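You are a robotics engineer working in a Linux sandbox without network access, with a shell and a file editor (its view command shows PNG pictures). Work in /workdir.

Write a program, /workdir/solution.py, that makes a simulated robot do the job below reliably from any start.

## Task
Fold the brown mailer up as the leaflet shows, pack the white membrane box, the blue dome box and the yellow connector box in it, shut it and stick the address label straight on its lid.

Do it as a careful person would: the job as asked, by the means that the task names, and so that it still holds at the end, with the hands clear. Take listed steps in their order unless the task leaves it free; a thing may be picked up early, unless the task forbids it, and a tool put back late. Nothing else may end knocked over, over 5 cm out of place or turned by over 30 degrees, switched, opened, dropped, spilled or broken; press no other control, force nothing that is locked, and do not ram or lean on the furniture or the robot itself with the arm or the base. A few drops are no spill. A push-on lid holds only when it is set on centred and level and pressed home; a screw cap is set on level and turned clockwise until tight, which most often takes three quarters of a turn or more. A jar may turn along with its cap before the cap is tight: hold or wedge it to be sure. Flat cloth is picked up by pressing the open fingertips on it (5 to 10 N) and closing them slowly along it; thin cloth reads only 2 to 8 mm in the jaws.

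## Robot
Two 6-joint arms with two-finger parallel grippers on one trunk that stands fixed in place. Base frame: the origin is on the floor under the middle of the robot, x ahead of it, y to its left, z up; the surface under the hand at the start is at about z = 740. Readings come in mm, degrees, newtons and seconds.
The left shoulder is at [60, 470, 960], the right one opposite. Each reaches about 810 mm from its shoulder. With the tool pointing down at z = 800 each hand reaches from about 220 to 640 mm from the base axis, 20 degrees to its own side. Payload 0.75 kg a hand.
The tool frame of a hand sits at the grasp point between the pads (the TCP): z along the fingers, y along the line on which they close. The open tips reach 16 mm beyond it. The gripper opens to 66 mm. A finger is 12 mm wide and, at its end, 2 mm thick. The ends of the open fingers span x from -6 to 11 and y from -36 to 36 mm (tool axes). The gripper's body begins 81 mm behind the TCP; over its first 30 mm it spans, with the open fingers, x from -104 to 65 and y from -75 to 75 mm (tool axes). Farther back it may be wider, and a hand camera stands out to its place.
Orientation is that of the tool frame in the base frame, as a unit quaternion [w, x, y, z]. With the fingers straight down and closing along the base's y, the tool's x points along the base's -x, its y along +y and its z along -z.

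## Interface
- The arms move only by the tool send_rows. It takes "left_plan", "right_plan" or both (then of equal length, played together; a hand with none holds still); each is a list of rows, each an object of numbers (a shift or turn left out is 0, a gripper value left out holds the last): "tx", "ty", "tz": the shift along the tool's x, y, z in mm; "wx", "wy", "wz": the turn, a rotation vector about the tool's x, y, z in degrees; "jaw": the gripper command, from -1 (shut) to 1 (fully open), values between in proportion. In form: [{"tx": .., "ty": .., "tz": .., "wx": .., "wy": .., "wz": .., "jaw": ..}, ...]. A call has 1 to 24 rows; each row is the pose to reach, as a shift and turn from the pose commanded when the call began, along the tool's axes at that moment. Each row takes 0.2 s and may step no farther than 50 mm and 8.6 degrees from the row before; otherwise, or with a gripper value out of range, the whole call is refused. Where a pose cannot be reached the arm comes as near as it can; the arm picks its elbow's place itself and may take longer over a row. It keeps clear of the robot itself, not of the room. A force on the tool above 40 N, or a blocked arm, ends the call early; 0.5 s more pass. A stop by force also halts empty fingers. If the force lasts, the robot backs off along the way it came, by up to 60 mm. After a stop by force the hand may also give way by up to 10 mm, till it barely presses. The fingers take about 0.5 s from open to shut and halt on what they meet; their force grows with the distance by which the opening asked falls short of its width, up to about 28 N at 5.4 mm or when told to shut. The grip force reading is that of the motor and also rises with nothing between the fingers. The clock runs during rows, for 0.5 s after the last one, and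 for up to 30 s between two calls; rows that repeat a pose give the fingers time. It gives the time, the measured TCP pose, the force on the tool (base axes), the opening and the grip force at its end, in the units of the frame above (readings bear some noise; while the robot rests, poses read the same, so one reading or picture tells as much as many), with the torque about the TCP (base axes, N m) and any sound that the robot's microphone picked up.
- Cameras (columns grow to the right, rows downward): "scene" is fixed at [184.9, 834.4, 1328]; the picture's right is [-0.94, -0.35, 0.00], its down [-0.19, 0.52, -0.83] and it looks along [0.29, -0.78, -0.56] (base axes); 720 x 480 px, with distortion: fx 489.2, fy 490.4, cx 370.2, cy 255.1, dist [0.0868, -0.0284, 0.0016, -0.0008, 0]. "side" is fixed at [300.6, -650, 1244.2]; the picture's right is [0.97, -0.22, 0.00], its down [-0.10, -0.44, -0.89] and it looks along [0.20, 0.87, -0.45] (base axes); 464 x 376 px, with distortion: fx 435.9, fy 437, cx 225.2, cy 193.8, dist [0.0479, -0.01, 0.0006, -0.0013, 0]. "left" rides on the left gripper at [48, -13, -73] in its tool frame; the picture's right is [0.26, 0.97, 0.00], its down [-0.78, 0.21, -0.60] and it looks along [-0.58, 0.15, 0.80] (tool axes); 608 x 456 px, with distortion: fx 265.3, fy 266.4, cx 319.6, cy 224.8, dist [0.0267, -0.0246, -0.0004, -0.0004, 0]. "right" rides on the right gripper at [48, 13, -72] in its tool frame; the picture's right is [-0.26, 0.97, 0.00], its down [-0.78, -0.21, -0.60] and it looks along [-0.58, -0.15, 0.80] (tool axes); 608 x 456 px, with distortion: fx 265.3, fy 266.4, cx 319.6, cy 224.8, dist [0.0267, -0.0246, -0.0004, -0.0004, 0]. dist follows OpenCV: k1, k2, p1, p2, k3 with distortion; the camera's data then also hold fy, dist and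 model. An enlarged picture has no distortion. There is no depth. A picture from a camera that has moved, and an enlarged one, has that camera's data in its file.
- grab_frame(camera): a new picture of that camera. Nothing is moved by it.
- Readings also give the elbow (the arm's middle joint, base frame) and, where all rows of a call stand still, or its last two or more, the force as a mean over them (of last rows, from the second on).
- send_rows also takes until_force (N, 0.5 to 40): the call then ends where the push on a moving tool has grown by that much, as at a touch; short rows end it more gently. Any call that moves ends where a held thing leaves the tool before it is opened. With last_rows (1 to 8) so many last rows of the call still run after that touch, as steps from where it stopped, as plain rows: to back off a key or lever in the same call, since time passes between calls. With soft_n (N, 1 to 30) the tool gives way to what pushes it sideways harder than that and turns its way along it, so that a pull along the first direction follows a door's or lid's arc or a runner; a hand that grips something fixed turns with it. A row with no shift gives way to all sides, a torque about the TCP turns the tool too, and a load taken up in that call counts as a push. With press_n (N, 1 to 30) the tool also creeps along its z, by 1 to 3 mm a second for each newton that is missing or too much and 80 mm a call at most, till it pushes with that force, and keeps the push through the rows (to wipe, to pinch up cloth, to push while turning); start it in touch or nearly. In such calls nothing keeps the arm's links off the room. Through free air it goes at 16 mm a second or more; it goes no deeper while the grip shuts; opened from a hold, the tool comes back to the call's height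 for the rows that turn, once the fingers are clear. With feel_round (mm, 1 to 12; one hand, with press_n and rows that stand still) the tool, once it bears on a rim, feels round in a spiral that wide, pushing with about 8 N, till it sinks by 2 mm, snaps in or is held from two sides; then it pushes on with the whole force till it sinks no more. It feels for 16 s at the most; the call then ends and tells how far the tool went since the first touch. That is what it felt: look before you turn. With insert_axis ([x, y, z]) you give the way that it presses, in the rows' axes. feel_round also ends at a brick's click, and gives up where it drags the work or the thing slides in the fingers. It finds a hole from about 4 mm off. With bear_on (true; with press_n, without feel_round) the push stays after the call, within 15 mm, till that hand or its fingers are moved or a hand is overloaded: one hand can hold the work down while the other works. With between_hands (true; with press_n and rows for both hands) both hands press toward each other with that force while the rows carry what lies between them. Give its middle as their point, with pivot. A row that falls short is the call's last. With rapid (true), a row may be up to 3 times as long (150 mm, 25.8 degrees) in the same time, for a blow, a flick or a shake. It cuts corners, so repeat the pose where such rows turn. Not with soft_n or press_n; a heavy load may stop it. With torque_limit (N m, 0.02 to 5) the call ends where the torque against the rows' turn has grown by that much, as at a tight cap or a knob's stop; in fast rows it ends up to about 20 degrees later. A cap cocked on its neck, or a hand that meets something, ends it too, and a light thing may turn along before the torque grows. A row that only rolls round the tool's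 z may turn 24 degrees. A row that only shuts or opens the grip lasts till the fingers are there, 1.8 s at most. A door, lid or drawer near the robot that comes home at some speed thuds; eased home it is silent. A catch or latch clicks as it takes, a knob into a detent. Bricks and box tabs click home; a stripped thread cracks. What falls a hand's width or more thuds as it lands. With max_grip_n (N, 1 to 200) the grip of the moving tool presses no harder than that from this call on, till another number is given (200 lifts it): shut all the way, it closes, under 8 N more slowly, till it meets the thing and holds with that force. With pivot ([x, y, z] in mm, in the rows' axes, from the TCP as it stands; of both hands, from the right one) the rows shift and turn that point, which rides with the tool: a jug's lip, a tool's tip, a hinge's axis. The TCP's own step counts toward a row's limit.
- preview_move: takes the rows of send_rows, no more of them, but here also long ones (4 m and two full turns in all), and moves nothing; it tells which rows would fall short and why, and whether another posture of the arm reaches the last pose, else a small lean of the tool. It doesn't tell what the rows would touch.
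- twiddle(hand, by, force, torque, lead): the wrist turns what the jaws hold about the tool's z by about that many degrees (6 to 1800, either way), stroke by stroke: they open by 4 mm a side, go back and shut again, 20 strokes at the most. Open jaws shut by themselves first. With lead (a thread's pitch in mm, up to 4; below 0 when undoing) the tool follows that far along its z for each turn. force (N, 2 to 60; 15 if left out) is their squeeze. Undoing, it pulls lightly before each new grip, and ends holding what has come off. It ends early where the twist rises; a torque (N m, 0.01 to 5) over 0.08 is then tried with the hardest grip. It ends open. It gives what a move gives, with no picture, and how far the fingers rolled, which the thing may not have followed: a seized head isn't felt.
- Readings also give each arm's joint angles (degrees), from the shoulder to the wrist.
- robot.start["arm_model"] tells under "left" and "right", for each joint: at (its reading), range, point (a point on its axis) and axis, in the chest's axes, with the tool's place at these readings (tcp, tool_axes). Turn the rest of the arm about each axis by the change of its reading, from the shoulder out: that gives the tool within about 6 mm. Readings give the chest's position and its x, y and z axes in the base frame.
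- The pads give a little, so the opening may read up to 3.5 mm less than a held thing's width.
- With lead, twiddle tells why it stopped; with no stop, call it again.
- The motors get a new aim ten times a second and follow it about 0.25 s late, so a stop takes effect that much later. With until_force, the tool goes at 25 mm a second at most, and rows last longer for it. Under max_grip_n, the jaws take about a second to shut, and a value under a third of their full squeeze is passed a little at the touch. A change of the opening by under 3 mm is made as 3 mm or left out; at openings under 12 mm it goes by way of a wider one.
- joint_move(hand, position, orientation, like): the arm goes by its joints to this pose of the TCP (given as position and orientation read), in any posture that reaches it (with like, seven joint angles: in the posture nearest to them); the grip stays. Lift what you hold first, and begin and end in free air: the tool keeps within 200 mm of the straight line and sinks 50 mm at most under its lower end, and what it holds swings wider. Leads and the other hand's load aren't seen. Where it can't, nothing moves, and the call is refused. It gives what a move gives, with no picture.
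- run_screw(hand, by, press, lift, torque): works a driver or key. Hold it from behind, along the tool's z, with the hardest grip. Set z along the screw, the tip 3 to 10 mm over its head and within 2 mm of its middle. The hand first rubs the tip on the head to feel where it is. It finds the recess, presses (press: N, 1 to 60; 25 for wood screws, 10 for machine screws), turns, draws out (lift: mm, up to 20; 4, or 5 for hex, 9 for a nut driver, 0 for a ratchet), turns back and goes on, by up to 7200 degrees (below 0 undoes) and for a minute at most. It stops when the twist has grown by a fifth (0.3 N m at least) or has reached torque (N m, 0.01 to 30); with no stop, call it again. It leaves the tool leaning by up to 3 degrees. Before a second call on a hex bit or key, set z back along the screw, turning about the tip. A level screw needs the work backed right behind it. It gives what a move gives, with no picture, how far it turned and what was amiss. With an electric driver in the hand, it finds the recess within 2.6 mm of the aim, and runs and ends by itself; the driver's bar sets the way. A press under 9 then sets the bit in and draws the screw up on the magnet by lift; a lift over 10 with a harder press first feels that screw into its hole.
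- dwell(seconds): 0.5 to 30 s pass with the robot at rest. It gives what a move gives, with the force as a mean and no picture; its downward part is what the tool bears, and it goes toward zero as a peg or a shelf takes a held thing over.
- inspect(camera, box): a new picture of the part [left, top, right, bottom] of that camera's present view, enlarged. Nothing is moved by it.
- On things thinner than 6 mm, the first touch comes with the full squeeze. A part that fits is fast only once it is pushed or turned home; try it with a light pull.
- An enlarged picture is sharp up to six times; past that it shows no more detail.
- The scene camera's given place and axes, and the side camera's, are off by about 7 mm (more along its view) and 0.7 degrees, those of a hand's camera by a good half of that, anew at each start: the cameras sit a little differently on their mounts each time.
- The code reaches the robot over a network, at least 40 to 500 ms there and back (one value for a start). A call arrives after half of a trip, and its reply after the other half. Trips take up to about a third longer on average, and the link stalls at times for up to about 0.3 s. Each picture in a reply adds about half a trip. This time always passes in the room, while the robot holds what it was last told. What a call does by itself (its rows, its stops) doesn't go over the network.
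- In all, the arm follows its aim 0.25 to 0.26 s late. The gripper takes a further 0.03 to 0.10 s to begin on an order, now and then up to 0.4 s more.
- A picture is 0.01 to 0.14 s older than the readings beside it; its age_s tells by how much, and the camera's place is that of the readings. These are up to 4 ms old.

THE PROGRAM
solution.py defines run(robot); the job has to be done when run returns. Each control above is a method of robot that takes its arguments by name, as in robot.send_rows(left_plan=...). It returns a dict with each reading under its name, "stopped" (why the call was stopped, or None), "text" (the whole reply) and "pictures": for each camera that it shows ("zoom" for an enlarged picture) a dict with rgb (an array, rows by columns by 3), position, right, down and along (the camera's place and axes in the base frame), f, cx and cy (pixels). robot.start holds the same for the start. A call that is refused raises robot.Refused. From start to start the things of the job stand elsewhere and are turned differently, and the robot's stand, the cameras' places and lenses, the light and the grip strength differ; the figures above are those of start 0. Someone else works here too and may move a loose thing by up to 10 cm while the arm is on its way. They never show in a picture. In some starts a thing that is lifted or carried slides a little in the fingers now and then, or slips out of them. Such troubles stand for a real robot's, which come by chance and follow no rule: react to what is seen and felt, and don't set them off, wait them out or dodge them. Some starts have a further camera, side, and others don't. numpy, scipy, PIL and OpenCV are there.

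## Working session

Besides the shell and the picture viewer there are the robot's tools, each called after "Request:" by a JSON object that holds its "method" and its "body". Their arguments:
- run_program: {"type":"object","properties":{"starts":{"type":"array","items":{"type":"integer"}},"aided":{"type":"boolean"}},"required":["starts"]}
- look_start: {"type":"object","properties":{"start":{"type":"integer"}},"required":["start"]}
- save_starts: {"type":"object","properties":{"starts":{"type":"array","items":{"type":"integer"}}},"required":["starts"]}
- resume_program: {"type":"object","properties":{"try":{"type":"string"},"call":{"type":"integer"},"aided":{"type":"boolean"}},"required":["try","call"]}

Start 0 reads:
t: 0.0
left_position: [389.2, 330.9, 1064.7]
left_orientation: [-0.006, 0.001, 1.0, 0.004]
left_contact_force: [-0.4, -0.5, -0.5]
left_moment: [0.02, 0.02, -0.01]
left_gripper_width: 65.9
left_grip_force: 0.0
left_joint angles: [23.0, 0.2, 0.0, 88.9, -0.1, 91.7, 22.8]
left_elbow: [116.0, 446.0, 1259.9]
right_position: [288.3, 5.7, 1034.6]
right_orientation: [-0.004, -0.003, 1.0, -0.007]
right_contact_force: [-0.2, -0.5, -0.6]
right_moment: [-0.03, -0.05, -0.01]
right_gripper_width: 65.9
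right_grip_force: 0.1
right_joint angles: [64.3, 42.2, 0.0, 29.9, 0.1, 108.9, 64.0]
right_elbow: [166.0, -249.0, 1141.8]
chest position: [0.1, 0.1, 960.0]
chest axes: [[1.0, 0.0, 0.0], [0.0, 1.0, 0.0], [0.0, 0.0, 1.0]]
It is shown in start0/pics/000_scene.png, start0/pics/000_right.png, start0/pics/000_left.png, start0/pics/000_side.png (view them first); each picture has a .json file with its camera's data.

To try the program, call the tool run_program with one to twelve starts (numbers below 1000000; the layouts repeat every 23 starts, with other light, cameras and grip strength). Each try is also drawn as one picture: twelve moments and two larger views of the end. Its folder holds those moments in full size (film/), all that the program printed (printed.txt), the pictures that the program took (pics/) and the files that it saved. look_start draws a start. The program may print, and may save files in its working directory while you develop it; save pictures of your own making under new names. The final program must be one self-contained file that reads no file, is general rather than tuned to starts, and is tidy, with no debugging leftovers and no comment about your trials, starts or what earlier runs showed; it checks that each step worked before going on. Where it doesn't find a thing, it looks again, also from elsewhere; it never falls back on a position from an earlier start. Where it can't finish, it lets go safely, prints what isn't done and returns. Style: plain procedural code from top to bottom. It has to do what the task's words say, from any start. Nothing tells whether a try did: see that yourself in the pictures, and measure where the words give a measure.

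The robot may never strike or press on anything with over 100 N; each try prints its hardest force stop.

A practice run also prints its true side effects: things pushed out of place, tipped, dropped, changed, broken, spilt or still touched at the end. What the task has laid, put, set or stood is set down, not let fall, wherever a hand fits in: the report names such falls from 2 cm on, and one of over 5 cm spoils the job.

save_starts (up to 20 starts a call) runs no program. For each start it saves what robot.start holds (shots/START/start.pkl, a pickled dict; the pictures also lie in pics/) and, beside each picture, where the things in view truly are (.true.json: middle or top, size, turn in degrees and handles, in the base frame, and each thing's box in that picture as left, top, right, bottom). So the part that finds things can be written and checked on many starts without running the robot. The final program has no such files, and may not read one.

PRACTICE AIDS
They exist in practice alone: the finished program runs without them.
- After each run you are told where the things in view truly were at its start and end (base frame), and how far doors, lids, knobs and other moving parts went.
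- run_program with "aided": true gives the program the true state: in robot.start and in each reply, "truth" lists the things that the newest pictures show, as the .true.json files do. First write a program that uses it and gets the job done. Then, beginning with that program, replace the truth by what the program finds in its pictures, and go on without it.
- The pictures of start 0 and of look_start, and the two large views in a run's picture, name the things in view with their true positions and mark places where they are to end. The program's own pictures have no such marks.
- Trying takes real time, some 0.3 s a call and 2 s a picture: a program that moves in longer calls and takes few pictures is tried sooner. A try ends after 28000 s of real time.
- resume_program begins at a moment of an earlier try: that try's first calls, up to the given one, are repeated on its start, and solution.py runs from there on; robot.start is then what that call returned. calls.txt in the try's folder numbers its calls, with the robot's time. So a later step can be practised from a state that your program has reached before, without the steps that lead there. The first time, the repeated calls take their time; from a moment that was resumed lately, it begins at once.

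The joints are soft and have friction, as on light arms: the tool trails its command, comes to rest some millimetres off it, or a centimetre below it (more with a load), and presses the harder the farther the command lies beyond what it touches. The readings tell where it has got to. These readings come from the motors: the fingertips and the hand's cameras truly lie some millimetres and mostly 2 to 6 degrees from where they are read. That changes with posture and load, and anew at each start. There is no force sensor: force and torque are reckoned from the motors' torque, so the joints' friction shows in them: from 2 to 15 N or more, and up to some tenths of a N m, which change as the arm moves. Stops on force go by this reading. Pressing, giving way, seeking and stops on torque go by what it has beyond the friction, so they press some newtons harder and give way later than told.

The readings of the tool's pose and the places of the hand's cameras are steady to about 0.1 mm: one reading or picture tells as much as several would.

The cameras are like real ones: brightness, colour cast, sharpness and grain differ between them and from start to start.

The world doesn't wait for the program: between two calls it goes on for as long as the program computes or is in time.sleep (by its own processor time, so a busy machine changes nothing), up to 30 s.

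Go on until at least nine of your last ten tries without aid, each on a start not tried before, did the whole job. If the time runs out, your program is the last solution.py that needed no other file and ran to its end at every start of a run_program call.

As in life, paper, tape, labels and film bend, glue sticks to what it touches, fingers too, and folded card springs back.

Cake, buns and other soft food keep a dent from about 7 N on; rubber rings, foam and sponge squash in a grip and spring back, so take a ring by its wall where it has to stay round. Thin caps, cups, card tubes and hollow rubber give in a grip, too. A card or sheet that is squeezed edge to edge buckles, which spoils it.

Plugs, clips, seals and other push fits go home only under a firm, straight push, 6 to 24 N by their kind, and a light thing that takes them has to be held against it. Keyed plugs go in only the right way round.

```bash
cd /workdir; ls -laR . | head -50; cat start0/pics/*.json; nproc; free -g; python3 -c "import sys; print(sys.version)"; pip list 2>/dev/null
```

```text
.:
total 16
drwxr-xr-x  4 agent agent 4096 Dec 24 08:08 .
drwxr-xr-x 22 root  root  4096 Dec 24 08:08 ..
drwxr-xr-x  2 agent agent 4096 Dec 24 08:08 pics
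drwxr-xr-x  3 agent agent 4096 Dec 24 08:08 start0

./pics:
total 8
drwxr-xr-x 2 agent agent 4096 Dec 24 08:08 .
drwxr-xr-x 4 agent agent 4096 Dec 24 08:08 ..

./start0:
total 12
drwxr-xr-x 3 agent agent 4096 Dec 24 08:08 .
drwxr-xr-x 4 agent agent 4096 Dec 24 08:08 ..
drwxr-xr-x 2 agent agent 4096 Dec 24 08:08 pics

./start0/pics:
total 1612
drwxr-xr-x 2 agent agent   4096 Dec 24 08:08 .
drwxr-xr-x 3 agent agent   4096 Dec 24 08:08 ..
-rw-r--r-- 1 agent agent    275 Jan  1  1970 000_left.json
-rw-r--r-- 1 agent agent 409408 Jan  1  1970 000_left.png
-rw-r--r-- 1 agent agent    276 Jan  1  1970 000_right.json
-rw-r--r-- 1 agent agent 413938 Jan  1  1970 000_right.png
-rw-r--r-- 1 agent agent    276 Jan  1  1970 000_scene.json
-rw-r--r-- 1 agent agent 524480 Jan  1  1970 000_scene.png
-rw-r--r-- 1 agent agent    273 Jan  1  1970 000_side.json
-rw-r--r-- 1 agent agent 269315 Jan  1  1970 000_side.png
{"position": [342.6, 316.7, 1136.7], "right": [-0.2549, 0.9669, 0.011], "down": [0.7838, 0.1999, 0.5879], "along": [0.5662, 0.1584, -0.8089], "f": 265.3, "cx": 319.6, "cy": 224.8, "fy": 266.4, "dist": [0.0267, -0.0246, -0.0004, -0.0004, 0], "model": "radial", "age_s": 0.018}{"position": [239.9, 19.0, 1107.6], "right": [0.2504, 0.968, -0.0162], "down": [0.7829, -0.1927, 0.5915], "along": [0.5695, -0.1608, -0.8061], "f": 265.3, "cx": 319.6, "cy": 224.8, "fy": 266.4, "dist": [0.0267, -0.0246, -0.0004, -0.0004, 0], "model": "radial", "age_s": 0.024}{"position": [184.9, 834.4, 1328.0], "right": [-0.9384, -0.3457, 0.0], "down": [-0.1925, 0.5226, -0.8306], "along": [0.2871, -0.7794, -0.5569], "f": 489.2, "cx": 370.2, "cy": 255.1, "fy": 490.4, "dist": [0.0868, -0.0284, 0.0016, -0.0008, 0], "model": "radial", "age_s": 0.053}{"position": [300.6, -650.0, 1244.2], "right": [0.9749, -0.2226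, 0.0], "down": [-0.0998, -0.4371, -0.8939], "along": [0.199, 0.8714, -0.4483], "f": 435.9, "cx": 225.2, "cy": 193.8, "fy": 437.0, "dist": [0.0479, -0.01, 0.0006, -0.0013, 0], "model": "radial", "age_s": 0.086}2
               total        used        free      shared  buff/cache   available
Mem:               3           0           3           0           0           3
Swap:              0           0           0
3.13.15 (main, Aug  5 2026, 12:25:43) [GCC 15.3.0]
```

View /workdir/start0/pics/000_scene.png

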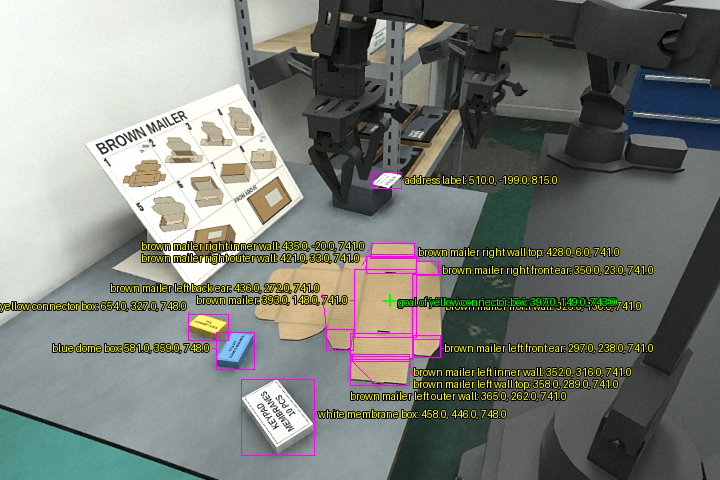

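View /workdir/start0/pics/000_right.png

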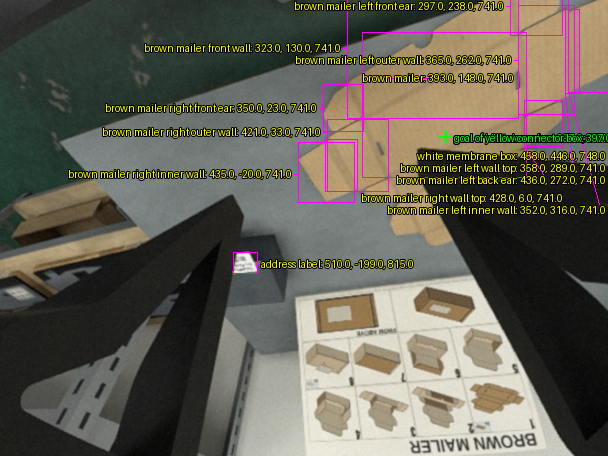

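View /workdir/start0/pics/000_left.png

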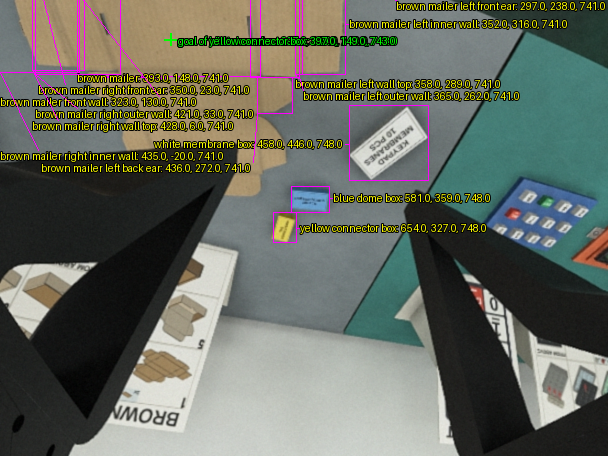

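View /workdir/start0/pics/000_side.png

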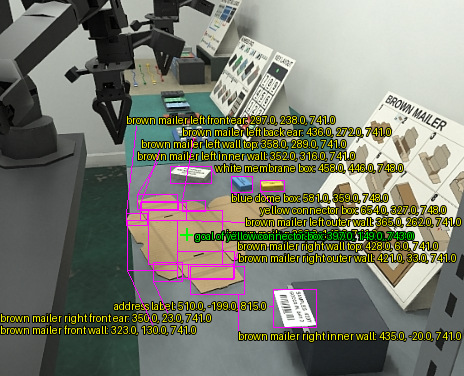

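Request:
{"method": "save_starts", "body": {"starts": [0,1,2,3,4,5,6,7,8,9,10,11,12,13,14,15,16,17,18,19]}}

```text
shots/0: start.pkl, pics/000_scene.true.json, pics/000_right.true.json, pics/000_left.true.json, pics/000_side.true.json
shots/1: start.pkl, pics/000_scene.true.json, pics/000_right.true.json, pics/000_left.true.json, pics/000_side.true.json
shots/2: start.pkl, pics/000_scene.true.json, pics/000_right.true.json, pics/000_left.true.json, pics/000_side.true.json
shots/3: start.pkl, pics/000_scene.true.json, pics/000_right.true.json, pics/000_left.true.json, pics/000_side.true.json
shots/4: start.pkl, pics/000_scene.true.json, pics/000_right.true.json, pics/000_left.true.json, pics/000_side.true.json
shots/5: start.pkl, pics/000_scene.true.json, pics/000_right.true.json, pics/000_left.true.json, pics/000_side.true.json
shots/6: start.pkl, pics/000_scene.true.json, pics/000_right.true.json, pics/000_left.true.json, pics/000_side.true.json
shots/7: start.pkl, pics/000_scene.true.json, pics/000_right.true.json, pics/000_left.true.json, pics/000_side.true.json
shots/8: start.pkl, pics/000_scene.true.json, pics/000_right.true.json, pics/000_left.true.json, pics/000_side.true.json
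shots/9: start.pkl, pics/000_scene.true.json, pics/000_right.true.json, pics/000_left.true.json, pics/000_side.true.json
shots/10: start.pkl, pics/000_scene.true.json, pics/000_right.true.json, pics/000_left.true.json, pics/000_side.true.json
shots/11: start.pkl, pics/000_scene.true.json, pics/000_right.true.json, pics/000_left.true.json, pics/000_side.true.json
shots/12: start.pkl, pics/000_scene.true.json, pics/000_right.true.json, pics/000_left.true.json, pics/000_side.true.json
shots/13: start.pkl, pics/000_scene.true.json, pics/000_right.true.json, pics/000_left.true.json, pics/000_side.true.json
shots/14: start.pkl, pics/000_scene.true.json, pics/000_right.true.json, pics/000_left.true.json, pics/000_side.true.json
shots/15: start.pkl, pics/000_scene.true.json, pics/000_right.true.json, pics/000_left.true.json, pics/000_side.true.json
shots/16: start.pkl, pics/000_scene.true.json, pics/000_right.true.json, pics/000_left.true.json, pics/000_side.true.json
shots/17: start.pkl, pics/000_scene.true.json, pics/000_right.true.json, pics/000_left.true.json, pics/000_side.true.json
shots/18: start.pkl, pics/000_scene.true.json, pics/000_right.true.json, pics/000_left.true.json, pics/000_side.true.json
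shots/19: start.pkl, pics/000_scene.true.json, pics/000_right.true.json, pics/000_left.true.json, pics/000_side.true.json
```

Request:
{"method": "save_starts", "body": {"starts": [20,21,22,23,24,25,26,27,28,29,30,31,32,33,34,35,36,37,38,39]}}

```text
shots/20: start.pkl, pics/000_scene.true.json, pics/000_right.true.json, pics/000_left.true.json, pics/000_side.true.json
shots/21: start.pkl, pics/000_scene.true.json, pics/000_right.true.json, pics/000_left.true.json, pics/000_side.true.json
shots/22: start.pkl, pics/000_scene.true.json, pics/000_right.true.json, pics/000_left.true.json, pics/000_side.true.json
shots/23: start.pkl, pics/000_scene.true.json, pics/000_right.true.json, pics/000_left.true.json, pics/000_side.true.json
shots/24: start.pkl, pics/000_scene.true.json, pics/000_right.true.json, pics/000_left.true.json, pics/000_side.true.json
shots/25: start.pkl, pics/000_scene.true.json, pics/000_right.true.json, pics/000_left.true.json, pics/000_side.true.json
shots/26: start.pkl, pics/000_scene.true.json, pics/000_right.true.json, pics/000_left.true.json, pics/000_side.true.json
shots/27: start.pkl, pics/000_scene.true.json, pics/000_right.true.json, pics/000_left.true.json, pics/000_side.true.json
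shots/28: start.pkl, pics/000_scene.true.json, pics/000_right.true.json, pics/000_left.true.json, pics/000_side.true.json
shots/29: start.pkl, pics/000_scene.true.json, pics/000_right.true.json, pics/000_left.true.json, pics/000_side.true.json
shots/30: start.pkl, pics/000_scene.true.json, pics/000_right.true.json, pics/000_left.true.json, pics/000_side.true.json
shots/31: start.pkl, pics/000_scene.true.json, pics/000_right.true.json, pics/000_left.true.json, pics/000_side.true.json
shots/32: start.pkl, pics/000_scene.true.json, pics/000_right.true.json, pics/000_left.true.json, pics/000_side.true.json
shots/33: start.pkl, pics/000_scene.true.json, pics/000_right.true.json, pics/000_left.true.json, pics/000_side.true.json
shots/34: start.pkl, pics/000_scene.true.json, pics/000_right.true.json, pics/000_left.true.json, pics/000_side.true.json
shots/35: start.pkl, pics/000_scene.true.json, pics/000_right.true.json, pics/000_left.true.json, pics/000_side.true.json
shots/36: start.pkl, pics/000_scene.true.json, pics/000_right.true.json, pics/000_left.true.json, pics/000_side.true.json
shots/37: start.pkl, pics/000_scene.true.json, pics/000_right.true.json, pics/000_left.true.json, pics/000_side.true.json
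shots/38: start.pkl, pics/000_scene.true.json, pics/000_right.true.json, pics/000_left.true.json, pics/000_side.true.json
shots/39: start.pkl, pics/000_scene.true.json, pics/000_right.true.json, pics/000_left.true.json, pics/000_side.true.json
```

```bash
cd /workdir; ls -R shots/0; cat shots/0/pics/000_scene.true.json; python3 -c "
import pickle
d=pickle.load(open('shots/0/start.pkl','rb'))
for k,v in d.items():
    if k=='pictures':
        for c,p in v.items(): print(c,{a:(b if a!='rgb' else b.shape) for a,b in p.items()})
    else: print(k,repr(v))
"; python3 -c "
import numpy,scipy,cv2,PIL; print(numpy.__version__,scipy.__version__,cv2.__version__,PIL.__version__)
import matplotlib" ; which gcc
```

```text
shots/0:
pics
start.pkl

shots/0/pics:
000_left.json
000_left.png
000_left.true.json
000_right.json
000_right.png
000_right.true.json
000_scene.json
000_scene.png
000_scene.true.json
000_side.json
000_side.png
000_side.true.json
{"time_s": 0.0, "things": [{"name": "brown mailer", "centre": [393.0, 148.0, 741.0], "size": [186.0, 97.0, 3.0], "yaw": -76.0, "tilt": 0, "foot_top_z": [740.0, 743.0], "box": [354, 269, 416, 337]}, {"name": "white membrane box", "centre": [458.0, 446.0, 748.0], "size": [100.0, 56.0, 16.0], "yaw": -32.0, "tilt": 0, "foot_top_z": [740.0, 756.0], "box": [241, 379, 314, 455]}, {"name": "brown mailer inside", "top": [397.0, 149.0, 743.0], "size": [142.0, 70.0], "yaw": -76.0}, {"name": "blue dome box", "centre": [581.0, 359.0, 748.0], "size": [62.0, 36.0, 16.0], "yaw": 99.0, "tilt": 0, "foot_top_z": [740.0, 756.0], "box": [216, 332, 254, 369]}, {"name": "yellow connector box", "centre": [654.0, 327.0, 748.0], "size": [56.0, 30.0, 16.0], "yaw": 177.0, "tilt": 0, "foot_top_z": [740.0, 756.0], "box": [188, 314, 228, 340]}, {"name": "address label",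 "centre": [510.0, -199.0, 815.0], "size": [76.0, 44.0, 0.0], "yaw": -97.0, "tilt": 0, "foot_top_z": [815.0, 816.0], "box": [372, 172, 401, 188]}, {"name": "brown mailer right front ear", "centre": [350.0, 23.0, 741.0], "handles": [[358.0, 9.0, 741.0]], "moves": "turns", "axis": [-0.97, -0.24, 0.0], "pivot": [343.0, 43.0, 741.0], "now": -0.0, "shut_open": [90.0, 0.0], "box": [416, 261, 438, 275]}, {"name": "brown mailer front wall", "centre": [323.0, 130.0, 741.0], "moves": "turns", "axis": [-0.24, 0.97, 0.0], "pivot": [346.0, 136.0, 741.0], "now": 0.0, "shut_open": [90.0, 0.0], "box": [412, 274, 441, 339]}, {"name": "brown mailer right outer wall", "centre": [421.0, 33.0, 741.0], "moves": "turns", "axis": [-0.97, -0.24, 0.0], "pivot": [416.0, 57.0, 741.0], "now": -0.0, "shut_open": [90.0, 0.0], "box": [366, 256, 416, 273]}, {"name": "brown mailer right wall top", "centre": [428.0, 6.0, 741.0], "moves": "turns", "axis": [-0.97, -0.24, 0.0], "pivot": [427.0, 10.0, 741.0], "now": 0.0, "shut_open": [90.0, 0.0], "box": [370, 254, 414, 258]}, {"name": "brown mailer left inner wall", "centre": [352.0, 316.0, 741.0], "handles": [[348.0, 331.0, 741.0]], "moves": "turns", "axis": [0.97, 0.24, 0.0], "pivot": [357.0, 292.0, 741.0], "now": 0.0, "shut_open": [90.0, 0.0], "box": [350, 356, 409, 385]}, {"name": "brown mailer right inner wall", "centre": [435.0, -20.0, 741.0], "handles": [[439.0, -36.0, 741.0]], "moves": "turns", "axis": [-0.97, -0.24, 0.0], "pivot": [429.0, 3.0, 741.0], "now": 0.0, "shut_open": [90.0, 0.0], "box": [371, 243, 414, 257]}, {"name": "brown mailer left wall top", "centre": [358.0, 289.0, 741.0], "moves": "turns", "axis": [0.97, 0.24, 0.0], "pivot": [359.0, 286.0, 741.0], "now": 0.0, "shut_open": [90.0, 0.0], "box": [352, 354, 409, 361]}, {"name": "brown mailer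 left outer wall", "centre": [365.0, 262.0, 741.0], "moves": "turns", "axis": [0.97, 0.24, 0.0], "pivot": [371.0, 238.0, 741.0], "now": -0.0, "shut_open": [90.0, 0.0], "box": [350, 333, 412, 359]}, {"name": "brown mailer left back ear", "centre": [436.0, 272.0, 741.0], "handles": [[429.0, 287.0, 741.0]], "moves": "turns", "axis": [0.97, 0.24, 0.0], "pivot": [443.0, 253.0, 741.0], "now": 0.0, "shut_open": [90.0, 0.0], "box": [326, 329, 353, 350]}, {"name": "brown mailer left front ear", "centre": [297.0, 238.0, 741.0], "handles": [[297.0, 254.0, 741.0]], "moves": "turns", "axis": [0.97, 0.24, 0.0], "pivot": [300.0, 217.0, 741.0], "now": -0.0, "shut_open": [90.0, 0.0], "box": [413, 335, 440, 357]}]}stopped None
text 't: 0.0\nleft_position: [389.2, 330.9, 1064.7]\nleft_orientation: [-0.006, 0.001, 1.0, 0.004]\nleft_contact_force: [-0.4, -0.5, -0.5]\nleft_moment: [0.02, 0.02, -0.01]\nleft_gripper_width: 65.9\nleft_grip_force: 0.0\nleft_joint angles: [23.0, 0.2, 0.0, 88.9, -0.1, 91.7, 22.8]\nleft_elbow: [116.0, 446.0, 1259.9]\nright_position: [288.3, 5.7, 1034.6]\nright_orientation: [-0.004, -0.003, 1.0, -0.007]\nright_contact_force: [-0.2, -0.5, -0.6]\nright_moment: [-0.03, -0.05, -0.01]\nright_gripper_width: 65.9\nright_grip_force: 0.1\nright_joint angles: [64.3, 42.2, 0.0, 29.9, 0.1, 108.9, 64.0]\nright_elbow: [166.0, -249.0, 1141.8]\nchest position: [0.1, 0.1, 960.0]\nchest axes: [[1.0, 0.0, 0.0], [0.0, 1.0, 0.0], [0.0, 0.0, 1.0]]'
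t 0.0
left_position [389.2, 330.9, 1064.7]
left_orientation [-0.006, 0.001, 1.0, 0.004]
left_contact_force [-0.4, -0.5, -0.5]
left_moment [0.02, 0.02, -0.01]
left_gripper_width 65.9
left_grip_force 0.0
left_joint angles [23.0, 0.2, 0.0, 88.9, -0.1, 91.7, 22.8]
left_elbow [116.0, 446.0, 1259.9]
right_position [288.3, 5.7, 1034.6]
right_orientation [-0.004, -0.003, 1.0, -0.007]
right_contact_force [-0.2, -0.5, -0.6]
right_moment [-0.03, -0.05, -0.01]
right_gripper_width 65.9
right_grip_force 0.1
right_joint angles [64.3, 42.2, 0.0, 29.9, 0.1, 108.9, 64.0]
right_elbow [166.0, -249.0, 1141.8]
chest position [0.1, 0.1, 960.0]
chest axes [[1.0, 0.0, 0.0], [0.0, 1.0, 0.0], [0.0, 0.0, 1.0]]
scene {'position': array([ 184.9,  834.4, 1328. ]), 'right': array([-0.9384, -0.3457,  0.    ]), 'down': array([-0.1925,  0.5226, -0.8306]), 'along': array([ 0.2871, -0.7794, -0.5569]), 'f': 489.2, 'cx': 370.2, 'cy': 255.1, 'fy': 490.4, 'dist': array([ 0.0868, -0.0284,  0.0016, -0.0008,  0.    ]), 'model': 'radial', 'age_s': 0.053, 'rgb': (480, 720, 3)}
right {'position': array([ 239.9,   19. , 1107.6]), 'right': array([ 0.2504,  0.968 , -0.0162]), 'down': array([ 0.7829, -0.1927,  0.5915]), 'along': array([ 0.5695, -0.1608, -0.8061]), 'f': 265.3, 'cx': 319.6, 'cy': 224.8, 'fy': 266.4, 'dist': array([ 0.0267, -0.0246, -0.0004, -0.0004,  0.    ]), 'model': 'radial', 'age_s': 0.024, 'rgb': (456, 608, 3)}
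left {'position': array([ 342.6,  316.7, 1136.7]), 'right': array([-0.2549,  0.9669,  0.011 ]), 'down': array([0.7838, 0.1999, 0.5879]), 'along': array([ 0.5662,  0.1584, -0.8089]), 'f': 265.3, 'cx': 319.6, 'cy': 224.8, 'fy': 266.4, 'dist': array([ 0.0267, -0.0246, -0.0004, -0.0004,  0.    ]), 'model': 'radial', 'age_s': 0.018, 'rgb': (456, 608, 3)}
side {'position': array([ 300.6, -650. , 1244.2]), 'right': array([ 0.9749, -0.2226,  0.    ]), 'down': array([-0.0998, -0.4371, -0.8939]), 'along': array([ 0.199 ,  0.8714, -0.4483]), 'f': 435.9, 'cx': 225.2, 'cy': 193.8, 'fy': 437.0, 'dist': array([ 0.0479, -0.01  ,  0.0006, -0.0013,  0.    ]), 'model': 'radial', 'age_s': 0.086, 'rgb': (376, 464, 3)}
arm_model {'left': {'at': [22.98, 0.2, 0.0, 88.91, -0.09, 91.73, 22.85], 'range': [[-175.0, 175.0], [-104.0, 70.0], [0.0, 0.0], [2.0, 178.0], [-175.0, 175.0], [-105.0, 126.0], [-175.0, 175.0]], 'point': [[60.0, 470.0, -48.0], [60.0, 470.0, 0.0], [60.0, 470.0, 0.0], [115.8, 446.3, 299.8], [299.9, 368.3, 302.9], [391.9, 329.2, 304.5], [390.6, 330.0, 199.7]], 'axis': [[0.0, 0.0, -1.0], [0.3904, 0.9206, 0.0], [0.0, 0.0, 0.0], [0.3904, 0.9206, 0.0], [-0.9205, 0.3904, -0.0156], [0.3904, 0.9206, 0.0016], [0.0129, -0.0072, 0.9999]], 'slides': [False, False, False, False, False, False, False], 'tcp': [389.4, 330.7, 104.7], 'tool_axes': [[-0.9999, 0.0015, 0.0121], [0.0016, 1.0, 0.0071], [-0.0121, 0.0072, -0.9999]]}, 'right': {'at': [64.31, 42.21, 0.0, 29.89, 0.15, 108.9, 64.01], 'range': [[-175.0, 175.0], [-104.0, 70.0], [0.0, 0.0], [2.0, 178.0], [-175.0, 175.0], [-105.0, 126.0], [-175.0, 175.0]], 'point': [[60.0, -470.0, -48.1], [60.0, -470.0, 0.0], [60.0, -470.0, 0.0], [166.5, -248.6, 182.2], [249.0, -77.1, 243.7], [290.3, 8.6, 274.4], [289.2, 7.1, 169.7]], 'axis': [[0.0, 0.0, 1.0], [-0.9012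, 0.4335, 0.0], [0.0, 0.0, 0.0], [-0.9012, 0.4335, 0.0], [0.4125, 0.8575, 0.3073], [-0.9015, 0.4328, 0.0025], [-0.0098, -0.0147, -0.9998]], 'slides': [False, False, False, False, False, False, False], 'tcp': [288.4, 5.7, 74.7], 'tool_axes': [[-0.9999, -0.0051, 0.0091], [-0.0052, 0.9999, -0.0146], [-0.009, -0.0147, -0.9999]]}}
2.3.5 1.16.1 4.12.0 12.3.0Traceback (most recent call last):
  File "<string>", line 3, in <module>
    import matplotlib
ModuleNotFoundError: No module named 'matplotlib'
which: no gcc in (/usr/local/sbin:/usr/local/bin:/usr/sbin:/usr/bin:/sbin:/bin)
```

```bash
cd /workdir; mkdir -p dev tmp; cat > dev/truths.py <<'E'
import json,glob,pickle
def truth(s):
    T={}
    for f in glob.glob(f'/workdir/shots/{s}/pics/*.true.json'):
        for t in json.load(open(f))['things']:
            T[t['name']]=t
    return T
if __name__=='__main__':
  for s in range(40):
    T=truth(s)
    d=pickle.load(open(f'/workdir/shots/{s}/start.pkl','rb'))
    print(s,' | '.join(f"{n[:6]} {[int(x) for x in T[n]['centre']]} {[int(x) for x in T[n]['size']]} {T[n]['yaw']:.0f}" if n in T else n+' --' for n in ['brown mailer','white membrane box','blue dome box','yellow connector box','address label']))
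  for s in range(40):
    d=pickle.load(open(f'/workdir/shots/{s}/start.pkl','rb'))
    print(s,d['left_position'],d['right_position'],d['chest position'],d['pictures']['scene']['position'],d['pictures']['scene']['f'],d['pictures']['scene']['rgb'].shape,d['pictures'].get('side',{}).get('position'),d['pictures']['left']['f'])
  A={}
  for s in range(40):
    for n,t in truth(s).items(): A.setdefault(n,[]).append(s)
  for n in A: print(n,len(A[n]))
  for n,t in truth(0).items(): print(t)
E
python3 dev/truths.py
```

```text
0 brown  [393, 148, 741] [186, 97, 3] -76 | white  [458, 446, 748] [100, 56, 16] -32 | blue d [581, 359, 748] [62, 36, 16] 99 | yellow [654, 327, 748] [56, 30, 16] 177 | addres [510, -199, 815] [76, 44, 0] -97
1 brown  [379, -66, 741] [186, 97, 3] -96 | white  [553, 195, 748] [100, 56, 16] 167 | blue d [330, 232, 748] [62, 36, 16] 34 | yellow [567, 102, 748] [56, 30, 16] -62 | addres [534, -313, 815] [76, 44, 0] -93
2 brown  [341, -102, 741] [186, 97, 3] -82 | white  [430, 299, 748] [100, 56, 16] 58 | blue d [376, 180, 748] [62, 36, 16] -138 | yellow [440, 86, 748] [56, 30, 16] 51 | addres [448, -313, 815] [76, 44, 0] -84
3 brown  [324, 47, 741] [186, 97, 3] -99 | white  [503, 283, 748] [100, 56, 16] 157 | blue d [519, 430, 748] [62, 36, 16] -121 | yellow [434, 376, 748] [56, 30, 16] -102 | addres [513, -253, 815] [76, 44, 0] -101
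4 brown  [382, 11, 741] [186, 97, 3] -66 | white  [633, 263, 748] [100, 56, 16] 50 | blue d [294, 272, 748] [62, 36, 16] -74 | yellow [500, 274, 748] [56, 30, 16] 67 | addres [296, -261, 815] [76, 44, 0] -85
5 brown  [359, 18, 741] [186, 97, 3] -29 | white  [436, 323, 748] [100, 56, 16] -113 | blue d [332, 265, 748] [62, 36, 16] -175 | yellow [590, 255, 748] [56, 30, 16] -39 | addres [427, -260, 815] [76, 44, 0] -81
6 brown  [505, -50, 741] [186, 97, 3] 130 | white  [349, 314, 748] [100, 56, 16] 61 | blue d [346, 199, 748] [62, 36, 16] 46 | yellow [452, 206, 748] [56, 30, 16] 11 | addres [396, -384, 815] [76, 44, 0] -73
7 brown  [404, -86, 741] [186, 97, 3] -70 | white  [642, 214, 748] [100, 56, 16] 91 | blue d [410, 156, 748] [62, 36, 16] 128 | yellow [365, 283, 748] [56, 30, 16] 138 | addres [298, -356, 815] [76, 44, 0] -114
8 brown  [360, 105, 741] [186, 97, 3] -113 | white  [523, 272, 748] [100, 56, 16] 93 | blue d [382, 392, 748] [62, 36, 16] 98 | yellow [231, 252, 748] [56, 30, 16] -128 | addres [423, -205, 815] [76, 44, 0] -67
9 brown  [452, -23, 741] [186, 97, 3] 65 | white  [603, 128, 748] [100, 56, 16] 100 | blue d [431, 232, 748] [62, 36, 16] -153 | yellow [329, 284, 748] [56, 30, 16] 141 | addres [377, -387, 815] [76, 44, 0] -103
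10 brown  [407, -28, 741] [186, 97, 3] -122 | white  [457, 358, 748] [100, 56, 16] -105 | blue d [618, 72, 748] [62, 36, 16] -87 | yellow [386, 196, 748] [56, 30, 16] 92 | addres [361, -313, 815] [76, 44, 0] -105
11 brown  [421, 10, 741] [186, 97, 3] -59 | white  [360, 336, 748] [100, 56, 16] -84 | blue d [440, 219, 748] [62, 36, 16] 169 | yellow [545, 272, 748] [56, 30, 16] 69 | addres [586, -211, 815] [76, 44, 0] -129
12 brown  [395, 18, 741] [186, 97, 3] -88 | white  [310, 208, 748] [100, 56, 16] -102 | blue d [494, 276, 748] [62, 36, 16] -14 | yellow [623, 177, 748] [56, 30, 16] -95 | addres [299, -358, 815] [76, 44, 0] -80
13 brown  [330, 114, 741] [186, 97, 3] -83 | white  [567, 364, 748] [100, 56, 16] -159 | blue d [367, 352, 748] [62, 36, 16] 9 | yellow [479, 491, 748] [56, 30, 16] 135 | addres [389, -201, 815] [76, 44, 0] -102
14 brown  [382, 21, 741] [186, 97, 3] -98 | white  [571, 288, 748] [100, 56, 16] 22 | blue d [337, 240, 748] [62, 36, 16] 162 | yellow [430, 267, 748] [56, 30, 16] 77 | addres [390, -335, 815] [76, 44, 0] -106
15 brown  [420, 46, 741] [186, 97, 3] -19 | white  [610, 255, 748] [100, 56, 16] -54 | blue d [304, 238, 748] [62, 36, 16] -105 | yellow [470, 370, 748] [56, 30, 16] 154 | addres [297, -247, 815] [76, 44, 0] -121
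16 brown  [459, 50, 741] [186, 97, 3] 101 | white  [535, 269, 748] [100, 56, 16] 148 | blue d [443, 331, 748] [62, 36, 16] 90 | yellow [342, 227, 748] [56, 30, 16] -81 | addres [404, -292, 815] [76, 44, 0] -110
17 brown  [436, 117, 741] [186, 97, 3] 69 | white  [462, 342, 748] [100, 56, 16] -164 | blue d [291, 375, 748] [62, 36, 16] -80 | yellow [291, -107, 748] [56, 30, 16] -51 | addres [431, -264, 815] [76, 44, 0] -127
18 brown  [399, -23, 741] [186, 97, 3] -111 | white  [474, 304, 748] [100, 56, 16] 34 | blue d [606, 303, 748] [62, 36, 16] -61 | yellow [591, 102, 748] [56, 30, 16] -124 | addres [392, -356, 815] [76, 44, 0] -75
19 brown  [349, -29, 741] [186, 97, 3] -79 | white  [643, 263, 748] [100, 56, 16] -21 | blue d [531, 245, 748] [62, 36, 16] -61 | yellow [395, 218, 748] [56, 30, 16] 145 | addres [434, -215, 815] [76, 44, 0] -87
20 brown  [457, 0, 741] [186, 97, 3] 56 | white  [482, 308, 748] [100, 56, 16] -120 | blue d [343, 379, 748] [62, 36, 16] -104 | yellow [640, 222, 748] [56, 30, 16] -173 | addres [359, -267, 815] [76, 44, 0] -77
21 brown  [410, -32, 741] [186, 97, 3] 33 | white  [438, 266, 748] [100, 56, 16] 80 | blue d [361, 384, 748] [62, 36, 16] -18 | yellow [604, 254, 748] [56, 30, 16] 141 | addres [307, -271, 815] [76, 44, 0] -107
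22 brown  [410, 43, 741] [186, 97, 3] -104 | white  [599, 172, 748] [100, 56, 16] -39 | blue d [551, 281, 748] [62, 36, 16] 0 | yellow [419, 321, 748] [56, 30, 16] -159 | addres [585, -258, 815] [76, 44, 0] -83
23 brown  [393, 148, 741] [186, 97, 3] -76 | white  [458, 446, 748] [100, 56, 16] -32 | blue d [581, 359, 748] [62, 36, 16] 99 | yellow [654, 327, 748] [56, 30, 16] 177 | addres [510, -199, 815] [76, 44, 0] -97
24 brown  [379, -66, 741] [186, 97, 3] -96 | white  [553, 194, 748] [100, 56, 16] 166 | blue d [330, 232, 748] [62, 36, 16] 34 | yellow [567, 102, 748] [56, 30, 16] -63 | addres [534, -313, 815] [76, 44, 0] -93
25 brown  [341, -102, 741] [186, 97, 3] -82 | white  [430, 299, 748] [100, 56, 16] 58 | blue d [376, 180, 748] [62, 36, 16] -138 | yellow [440, 86, 748] [56, 30, 16] 51 | addres [448, -313, 815] [76, 44, 0] -84
26 brown  [324, 47, 741] [186, 97, 3] -99 | white  [503, 283, 748] [100, 56, 16] 157 | blue d [519, 430, 748] [62, 36, 16] -121 | yellow [434, 376, 748] [56, 30, 16] -102 | addres [513, -253, 815] [76, 44, 0] -101
27 brown  [382, 11, 741] [186, 97, 3] -66 | white  [633, 263, 748] [100, 56, 16] 50 | blue d [294, 272, 748] [62, 36, 16] -74 | yellow [500, 274, 748] [56, 30, 16] 67 | addres [296, -261, 815] [76, 44, 0] -85
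28 brown  [359, 18, 741] [186, 97, 3] -29 | white  [436, 323, 748] [100, 56, 16] -113 | blue d [332, 265, 748] [62, 36, 16] -175 | yellow [590, 255, 748] [56, 30, 16] -39 | addres [427, -260, 815] [76, 44, 0] -81
29 brown  [505, -50, 741] [186, 97, 3] 130 | white  [348, 314, 748] [100, 56, 16] 61 | blue d [346, 199, 748] [62, 36, 16] 46 | yellow [452, 206, 748] [56, 30, 16] 11 | addres [396, -384, 815] [76, 44, 0] -73
30 brown  [404, -86, 741] [186, 97, 3] -70 | white  [642, 214, 748] [100, 56, 16] 91 | blue d [410, 156, 748] [62, 36, 16] 128 | yellow [365, 283, 748] [56, 30, 16] 138 | addres [298, -356, 815] [76, 44, 0] -114
31 brown  [361, 104, 741] [186, 97, 3] -113 | white  [523, 271, 748] [100, 56, 16] 93 | blue d [382, 392, 748] [62, 36, 16] 98 | yellow [232, 252, 748] [56, 30, 16] -128 | addres [423, -205, 815] [76, 44, 0] -67
32 brown  [452, -23, 741] [186, 97, 3] 65 | white  [603, 128, 748] [100, 56, 16] 100 | blue d [431, 232, 748] [62, 36, 16] -153 | yellow [329, 284, 748] [56, 30, 16] 141 | addres [377, -387, 815] [76, 44, 0] -103
33 brown  [407, -28, 741] [186, 97, 3] -122 | white  [457, 358, 748] [100, 56, 16] -105 | blue d [618, 72, 748] [62, 36, 16] -87 | yellow [386, 196, 748] [56, 30, 16] 92 | addres [361, -313, 815] [76, 44, 0] -105
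34 brown  [421, 10, 741] [186, 97, 3] -59 | white  [359, 336, 748] [100, 56, 16] -84 | blue d [440, 219, 748] [62, 36, 16] 169 | yellow [545, 273, 748] [56, 30, 16] 69 | addres [587, -211, 815] [76, 44, 0] -129
35 brown  [395, 18, 741] [186, 97, 3] -88 | white  [310, 208, 748] [100, 56, 16] -102 | blue d [494, 276, 748] [62, 36, 16] -14 | yellow [623, 177, 748] [56, 30, 16] -95 | addres [299, -358, 815] [76, 44, 0] -81
36 brown  [330, 114, 741] [186, 97, 3] -83 | white  [567, 364, 748] [100, 56, 16] -159 | blue d [367, 352, 748] [62, 36, 16] 9 | yellow [479, 491, 748] [56, 30, 16] 135 | addres [389, -201, 815] [76, 44, 0] -102
37 brown  [382, 21, 741] [186, 97, 3] -98 | white  [571, 288, 748] [100, 56, 16] 22 | blue d [337, 240, 748] [62, 36, 16] 162 | yellow [430, 267, 748] [56, 30, 16] 77 | addres [390, -335, 815] [76, 44, 0] -106
38 brown  [420, 46, 741] [186, 97, 3] -19 | white  [610, 255, 748] [100, 56, 16] -54 | blue d [304, 238, 748] [62, 36, 16] -105 | yellow [470, 370, 748] [56, 30, 16] 154 | addres [297, -247, 815] [76, 44, 0] -121
39 brown  [459, 50, 741] [186, 97, 3] 101 | white  [535, 269, 748] [100, 56, 16] 148 | blue d [443, 331, 748] [62, 36, 16] 90 | yellow [342, 227, 748] [56, 30, 16] -81 | addres [404, -292, 815] [76, 44, 0] -110
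0 [389.2, 330.9, 1064.7] [288.3, 5.7, 1034.6] [0.1, 0.1, 960.0] [ 184.9  834.4 1328. ] 489.2 (480, 720, 3) [ 300.6 -650.  1244.2] 265.3
1 [385.6, 157.7, 980.7] [371.9, -188.7, 994.1] [0.1, 0.1, 960.0] [ 251.8 -713.9 1402.4] 660.6 (480, 720, 3) [  91.5  716.6 1069.6] 265.3
2 [319.6, 151.5, 1046.0] [403.1, -221.5, 974.8] [-0.1, -0.0, 959.9] [ 131.6 -452.8 1574.8] 635.6 (480, 720, 3) [ 122.7  754.4 1174.9] 265.3
3 [321.7, 313.0, 1060.5] [287.1, 2.0, 947.7] [-0.1, 0.0, 960.0] [ 212.   762.5 1444.5] 480.5 (480, 720, 3) [-162.9 1473.5 1566.3] 265.3
4 [409.9, 339.3, 976.8] [349.6, -43.9, 1014.0] [0.0, -0.0, 960.0] [ -29.9  468.7 1565. ] 579.5 (480, 720, 3) [ -61.  1127.1 1244.7] 265.3
5 [352.2, 224.6, 1073.6] [285.7, -36.3, 1045.9] [-0.1, 0.1, 960.1] [ 775.1  410.  1582.4] 487.4 (480, 720, 3) [  76.4  815.7 1100.4] 265.3
6 [362.2, 208.2, 1003.0] [338.1, -99.4, 1000.4] [0.1, -0.1, 960.0] [   59.4 -1392.4  1807.5] 670.3 (480, 720, 3) [ 183.  -866.1 1209.7] 265.3
7 [369.7, 193.5, 1010.8] [334.1, -111.3, 1001.7] [-0.1, -0.1, 960.0] [ 739.1 -468.  1640.6] 473.9 (480, 720, 3) [ 215.5 -897.3 1191.8] 265.3
8 [299.9, 342.6, 1079.9] [285.8, -34.7, 1039.9] [0.0, -0.2, 960.0] [ -24.1 1036.9 1537.4] 670.3 (480, 720, 3) [ 175.4 -699.6 1138.5] 265.3
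9 [309.1, 172.1, 1070.6] [384.5, -159.3, 982.0] [-0.1, -0.2, 960.2] [ 394.  -821.2 1409.2] 603.3 (480, 720, 3) [  78.4  773.7 1091.8] 265.3
10 [351.7, 224.9, 1071.0] [326.8, -131.4, 993.8] [-0.1, 0.1, 960.0] [ 180.6 -744.9 1354.7] 670.3 (480, 720, 3) [  72.1  867.9 1064.9] 265.3
11 [444.0, 300.3, 975.7] [337.8, -100.6, 1003.4] [0.1, -0.0, 959.9] [ 258.7  780.5 1389.2] 506.3 (480, 720, 3) [  19.5 1529.8 1488.7] 265.3
12 [401.3, 269.0, 1055.8] [341.3, -86.9, 1007.2] [-0.0, -0.0, 959.9] [-206.2  428.6 1449.3] 607.6 (480, 720, 3) [ 149.4  811.7 1160.7] 265.3
13 [390.1, 436.6, 1061.4] [286.8, 18.9, 947.1] [0.1, 0.0, 959.9] [ 599.9  784.6 1452.8] 444.1 (480, 720, 3) [ 140.3 -669.2 1097. ] 265.3
14 [368.9, 194.9, 974.7] [284.7, -44.3, 1057.3] [0.2, 0.1, 960.0] [ 843.3 -325.4 1648.2] 572.3 (480, 720, 3) [ 243.9  833.2 1078.8] 265.3
15 [404.5, 306.1, 1034.5] [288.1, -16.3, 1056.8] [-0.1, -0.0, 960.1] [-304.6 -501.3 1778.4] 670.3 (480, 720, 3) [  63.8  861.1 1075.4] 265.3
16 [425.5, 305.9, 1000.5] [345.5, -66.4, 1001.8] [-0.1, 0.1, 960.0] [ 188.6 -681.7 1474.8] 614.0 (480, 720, 3) [ 533.3  898.2 1087.2] 265.3
17 [427.5, 319.6, 1008.9] [340.4, -88.0, 1014.0] [0.1, 0.1, 959.9] [ -77.3  374.5 1588.6] 560.2 (480, 720, 3) [ 177.4 -742.5 1224.6] 265.3
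18 [446.7, 279.8, 1004.9] [338.4, -97.6, 1031.2] [0.1, -0.0, 959.9] [ 177.2 1355.9 1729.4] 670.3 (480, 720, 3) [ 441.8  789.6 1227.1] 265.3
19 [371.5, 189.8, 984.9] [280.7, -63.9, 1030.9] [-0.0, 0.1, 960.0] [ 324.  -618.5 1448.4] 592.9 (480, 720, 3) [  94.7  780.3 1092.9] 265.3
20 [396.9, 251.3, 1044.0] [281.7, -61.2, 1073.0] [0.1, 0.0, 960.1] [ 227.8 -567.8 1532.4] 541.5 (480, 720, 3) [ -26.  1183.4 1187.2] 265.3
21 [445.5, 261.0, 989.2] [339.6, -93.5, 1004.5] [0.1, 0.1, 959.9] [ 152.   500.  1620.8] 519.2 (480, 720, 3) [ 330.1  875.8 1151.9] 265.3
22 [394.7, 222.7, 994.1] [349.9, -42.4, 1013.7] [0.1, 0.1, 960.1] [ 303.7 -858.4 1722.9] 670.3 (480, 720, 3) [  38.5  723.  1166.1] 265.3
23 [317.8, 363.4, 1027.4] [351.7, -8.5, 975.8] [0.2, -0.1, 959.9] [  45.1  944.7 1712.2] 663.0 (480, 720, 3) [  32.8 -930.5 1324.8] 265.3
24 [378.5, 175.1, 980.0] [315.5, -158.8, 1058.4] [-0.1, -0.0, 959.8] [ 283.2 -723.5 1399.7] 651.7 (480, 720, 3) [  37.  1045.9 1215. ] 265.3
25 [383.4, 164.5, 978.7] [392.4, -139.2, 974.2] [-0.1, -0.0, 960.1] [  15.4 -965.1 1501.1] 670.3 (480, 720, 3) [ 686.5  750.9 1090.4] 265.3
26 [367.4, 334.6, 991.1] [351.9, -16.1, 996.4] [-0.1, 0.0, 959.8] [-140.6 -284.2 1520. ] 610.3 (480, 720, 3) [ 174.3  900.4 1158.7] 265.3
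27 [399.5, 329.6, 978.1] [283.8, -52.1, 1063.5] [0.0, -0.1, 960.0] [ 820.9  501.4 1491.8] 462.5 (480, 720, 3) [ 137.6 -787.7 1195.6] 265.3
28 [353.8, 222.1, 1060.6] [350.1, -35.1, 975.2] [0.1, -0.1, 959.9] [  275.6 -1017.3  1486.2] 670.3 (480, 720, 3) [ 330.7  857.6 1160.6] 265.3
29 [268.3, 108.5, 1061.3] [334.0, -113.8, 1023.7] [0.2, -0.1, 960.0] [ 251.  -816.1 1356.6] 585.4 (480, 720, 3) [ 611.1  833.4 1154.1] 265.3
30 [332.1, 120.6, 1035.2] [334.9, -108.7, 983.4] [0.0, -0.2, 959.8] [-143.2 1229.4 1849.3] 670.3 (480, 720, 3) [ 267.3  840.3 1110.7] 265.3
31 [322.6, 336.2, 1064.8] [286.8, 10.3, 947.7] [-0.1, 0.0, 959.9] [ -12.5 1038.1 1541.3] 670.3 (480, 720, 3) [ 114.9 -671.7 1188.8] 265.3
32 [319.2, 151.4, 1028.6] [340.9, -85.8, 984.9] [0.1, 0.2, 959.9] [-165.7  492.  1370.8] 539.5 (480, 720, 3) [ 307.  -930.2 1152.1] 265.3
33 [451.6, 277.8, 970.3] [337.8, -99.7, 987.6] [0.1, -0.0, 960.0] [ 285.4 -686.8 1480.5] 572.3 (480, 720, 3) [ 214.3  851.3 1276.8] 265.3
34 [412.1, 302.9, 1039.8] [348.0, -53.6, 997.3] [0.0, 0.2, 960.0] [ 282.2  728.3 1466.4] 486.9 (480, 720, 3) [ 284.6 1264.7 1103.4] 265.3
35 [359.6, 211.8, 1028.4] [280.7, -63.6, 1050.2] [0.1, -0.0, 959.8] [ 321.8 -639.5 1626.1] 540.5 (480, 720, 3) [ 198.9 -937.3 1095.3] 265.3
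36 [345.7, 452.3, 1019.9] [287.3, 13.1, 980.4] [0.0, -0.1, 959.9] [-117.8 1305.5 1913.2] 670.3 (480, 720, 3) [ 115.7 -645.4 1157.6] 265.3
37 [359.3, 212.8, 1016.4] [347.4, -58.9, 1011.0] [-0.0, -0.1, 959.9] [  96.1  998.5 1538.1] 670.3 (480, 720, 3) [ 180.9 -820.1 1226.4] 265.3
38 [396.7, 298.6, 1020.3] [286.4, -28.8, 1065.1] [0.0, 0.1, 960.0] [-216.9 -388.7 1898.9] 670.3 (480, 720, 3) [ 279.8  884.9 1175.4] 265.3
39 [416.3, 344.2, 1024.6] [277.2, -79.1, 1066.3] [0.3, -0.1, 959.9] [  82.5 -720.  1367.2] 670.3 (480, 720, 3) [ 499.8  852.7 1258.5] 265.3
brown mailer 40
white membrane box 40
brown mailer inside 40
blue dome box 40
yellow connector box 40
address label 40
brown mailer right front ear 31
brown mailer front wall 31
brown mailer right outer wall 33
brown mailer right wall top 30
brown mailer left inner wall 27
brown mailer right inner wall 29
brown mailer left wall top 27
brown mailer left outer wall 27
brown mailer left back ear 20
brown mailer left front ear 27
brown mailer right back ear 24
label feeder 6
brown mailer right lid wing 16
brown mailer back wall 29
brown mailer lid 15
brown mailer left lid wing 17
brown mailer tuck flap 9
eight keycap 1
delete keycap 1
{'name': 'brown mailer', 'centre': [393.0, 148.0, 741.0], 'size': [186.0, 97.0, 3.0], 'yaw': -76.0, 'tilt': 0, 'foot_top_z': [740.0, 743.0], 'box': [77, -35, 260, 76]}
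{'name': 'white membrane box', 'centre': [458.0, 446.0, 748.0], 'size': [100.0, 56.0, 16.0], 'yaw': -32.0, 'tilt': 0, 'foot_top_z': [740.0, 756.0], 'box': [349, 105, 428, 180]}
{'name': 'brown mailer inside', 'top': [397.0, 149.0, 743.0], 'size': [142.0, 70.0], 'yaw': -76.0}
{'name': 'blue dome box', 'centre': [581.0, 359.0, 748.0], 'size': [62.0, 36.0, 16.0], 'yaw': 99.0, 'tilt': 0, 'foot_top_z': [740.0, 756.0], 'box': [291, 186, 329, 212]}
{'name': 'yellow connector box', 'centre': [654.0, 327.0, 748.0], 'size': [56.0, 30.0, 16.0], 'yaw': 177.0, 'tilt': 0, 'foot_top_z': [740.0, 756.0], 'box': [273, 212, 296, 242]}
{'name': 'address label', 'centre': [510.0, -199.0, 815.0], 'size': [76.0, 44.0, 0.0], 'yaw': -97.0, 'tilt': 0, 'foot_top_z': [815.0, 816.0]}
{'name': 'brown mailer right front ear', 'centre': [350.0, 23.0, 741.0], 'handles': [[358.0, 9.0, 741.0]], 'moves': 'turns', 'axis': [-0.97, -0.24, 0.0], 'pivot': [343.0, 43.0, 741.0], 'now': -0.0, 'shut_open': [90.0, 0.0], 'box': [38, -69, 92, -21]}
{'name': 'brown mailer front wall', 'centre': [323.0, 130.0, 741.0], 'moves': 'turns', 'axis': [-0.24, 0.97, 0.0], 'pivot': [346.0, 136.0, 741.0], 'now': 0.0, 'shut_open': [90.0, 0.0], 'box': [69, -83, 249, -18]}
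{'name': 'brown mailer right outer wall', 'centre': [421.0, 33.0, 741.0], 'moves': 'turns', 'axis': [-0.97, -0.24, 0.0], 'pivot': [416.0, 57.0, 741.0], 'now': -0.0, 'shut_open': [90.0, 0.0], 'box': [35, -33, 120, 74]}
{'name': 'brown mailer right wall top', 'centre': [428.0, 6.0, 741.0], 'moves': 'turns', 'axis': [-0.97, -0.24, 0.0], 'pivot': [427.0, 10.0, 741.0], 'now': 0.0, 'shut_open': [90.0, 0.0], 'box': [32, -25, 84, 70]}
{'name': 'brown mailer left inner wall', 'centre': [352.0, 316.0, 741.0], 'handles': [[348.0, 331.0, 741.0]], 'moves': 'turns', 'axis': [0.97, 0.24, 0.0], 'pivot': [357.0, 292.0, 741.0], 'now': 0.0, 'shut_open': [90.0, 0.0], 'box': [302, -22, 345, 74]}
{'name': 'brown mailer right inner wall', 'centre': [435.0, -20.0, 741.0], 'handles': [[439.0, -36.0, 741.0]], 'moves': 'turns', 'axis': [-0.97, -0.24, 0.0], 'pivot': [429.0, 3.0, 741.0], 'now': 0.0, 'shut_open': [90.0, 0.0], 'box': [-2, -24, 79, 72]}
{'name': 'brown mailer left wall top', 'centre': [358.0, 289.0, 741.0], 'moves': 'turns', 'axis': [0.97, 0.24, 0.0], 'pivot': [359.0, 286.0, 741.0], 'now': 0.0, 'shut_open': [90.0, 0.0], 'box': [295, -22, 302, 74]}
{'name': 'brown mailer left outer wall', 'centre': [365.0, 262.0, 741.0], 'moves': 'turns', 'axis': [0.97, 0.24, 0.0], 'pivot': [371.0, 238.0, 741.0], 'now': -0.0, 'shut_open': [90.0, 0.0], 'box': [250, -30, 299, 77]}
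{'name': 'brown mailer left back ear', 'centre': [436.0, 272.0, 741.0], 'handles': [[429.0, 287.0, 741.0]], 'moves': 'turns', 'axis': [0.97, 0.24, 0.0], 'pivot': [443.0, 253.0, 741.0], 'now': 0.0, 'shut_open': [90.0, 0.0], 'box': [257, 77, 292, 113]}
{'name': 'brown mailer left front ear', 'centre': [297.0, 238.0, 741.0], 'handles': [[297.0, 254.0, 741.0]], 'moves': 'turns', 'axis': [0.97, 0.24, 0.0], 'pivot': [300.0, 217.0, 741.0], 'now': -0.0, 'shut_open': [90.0, 0.0], 'box': [242, -84, 288, -29]}
```

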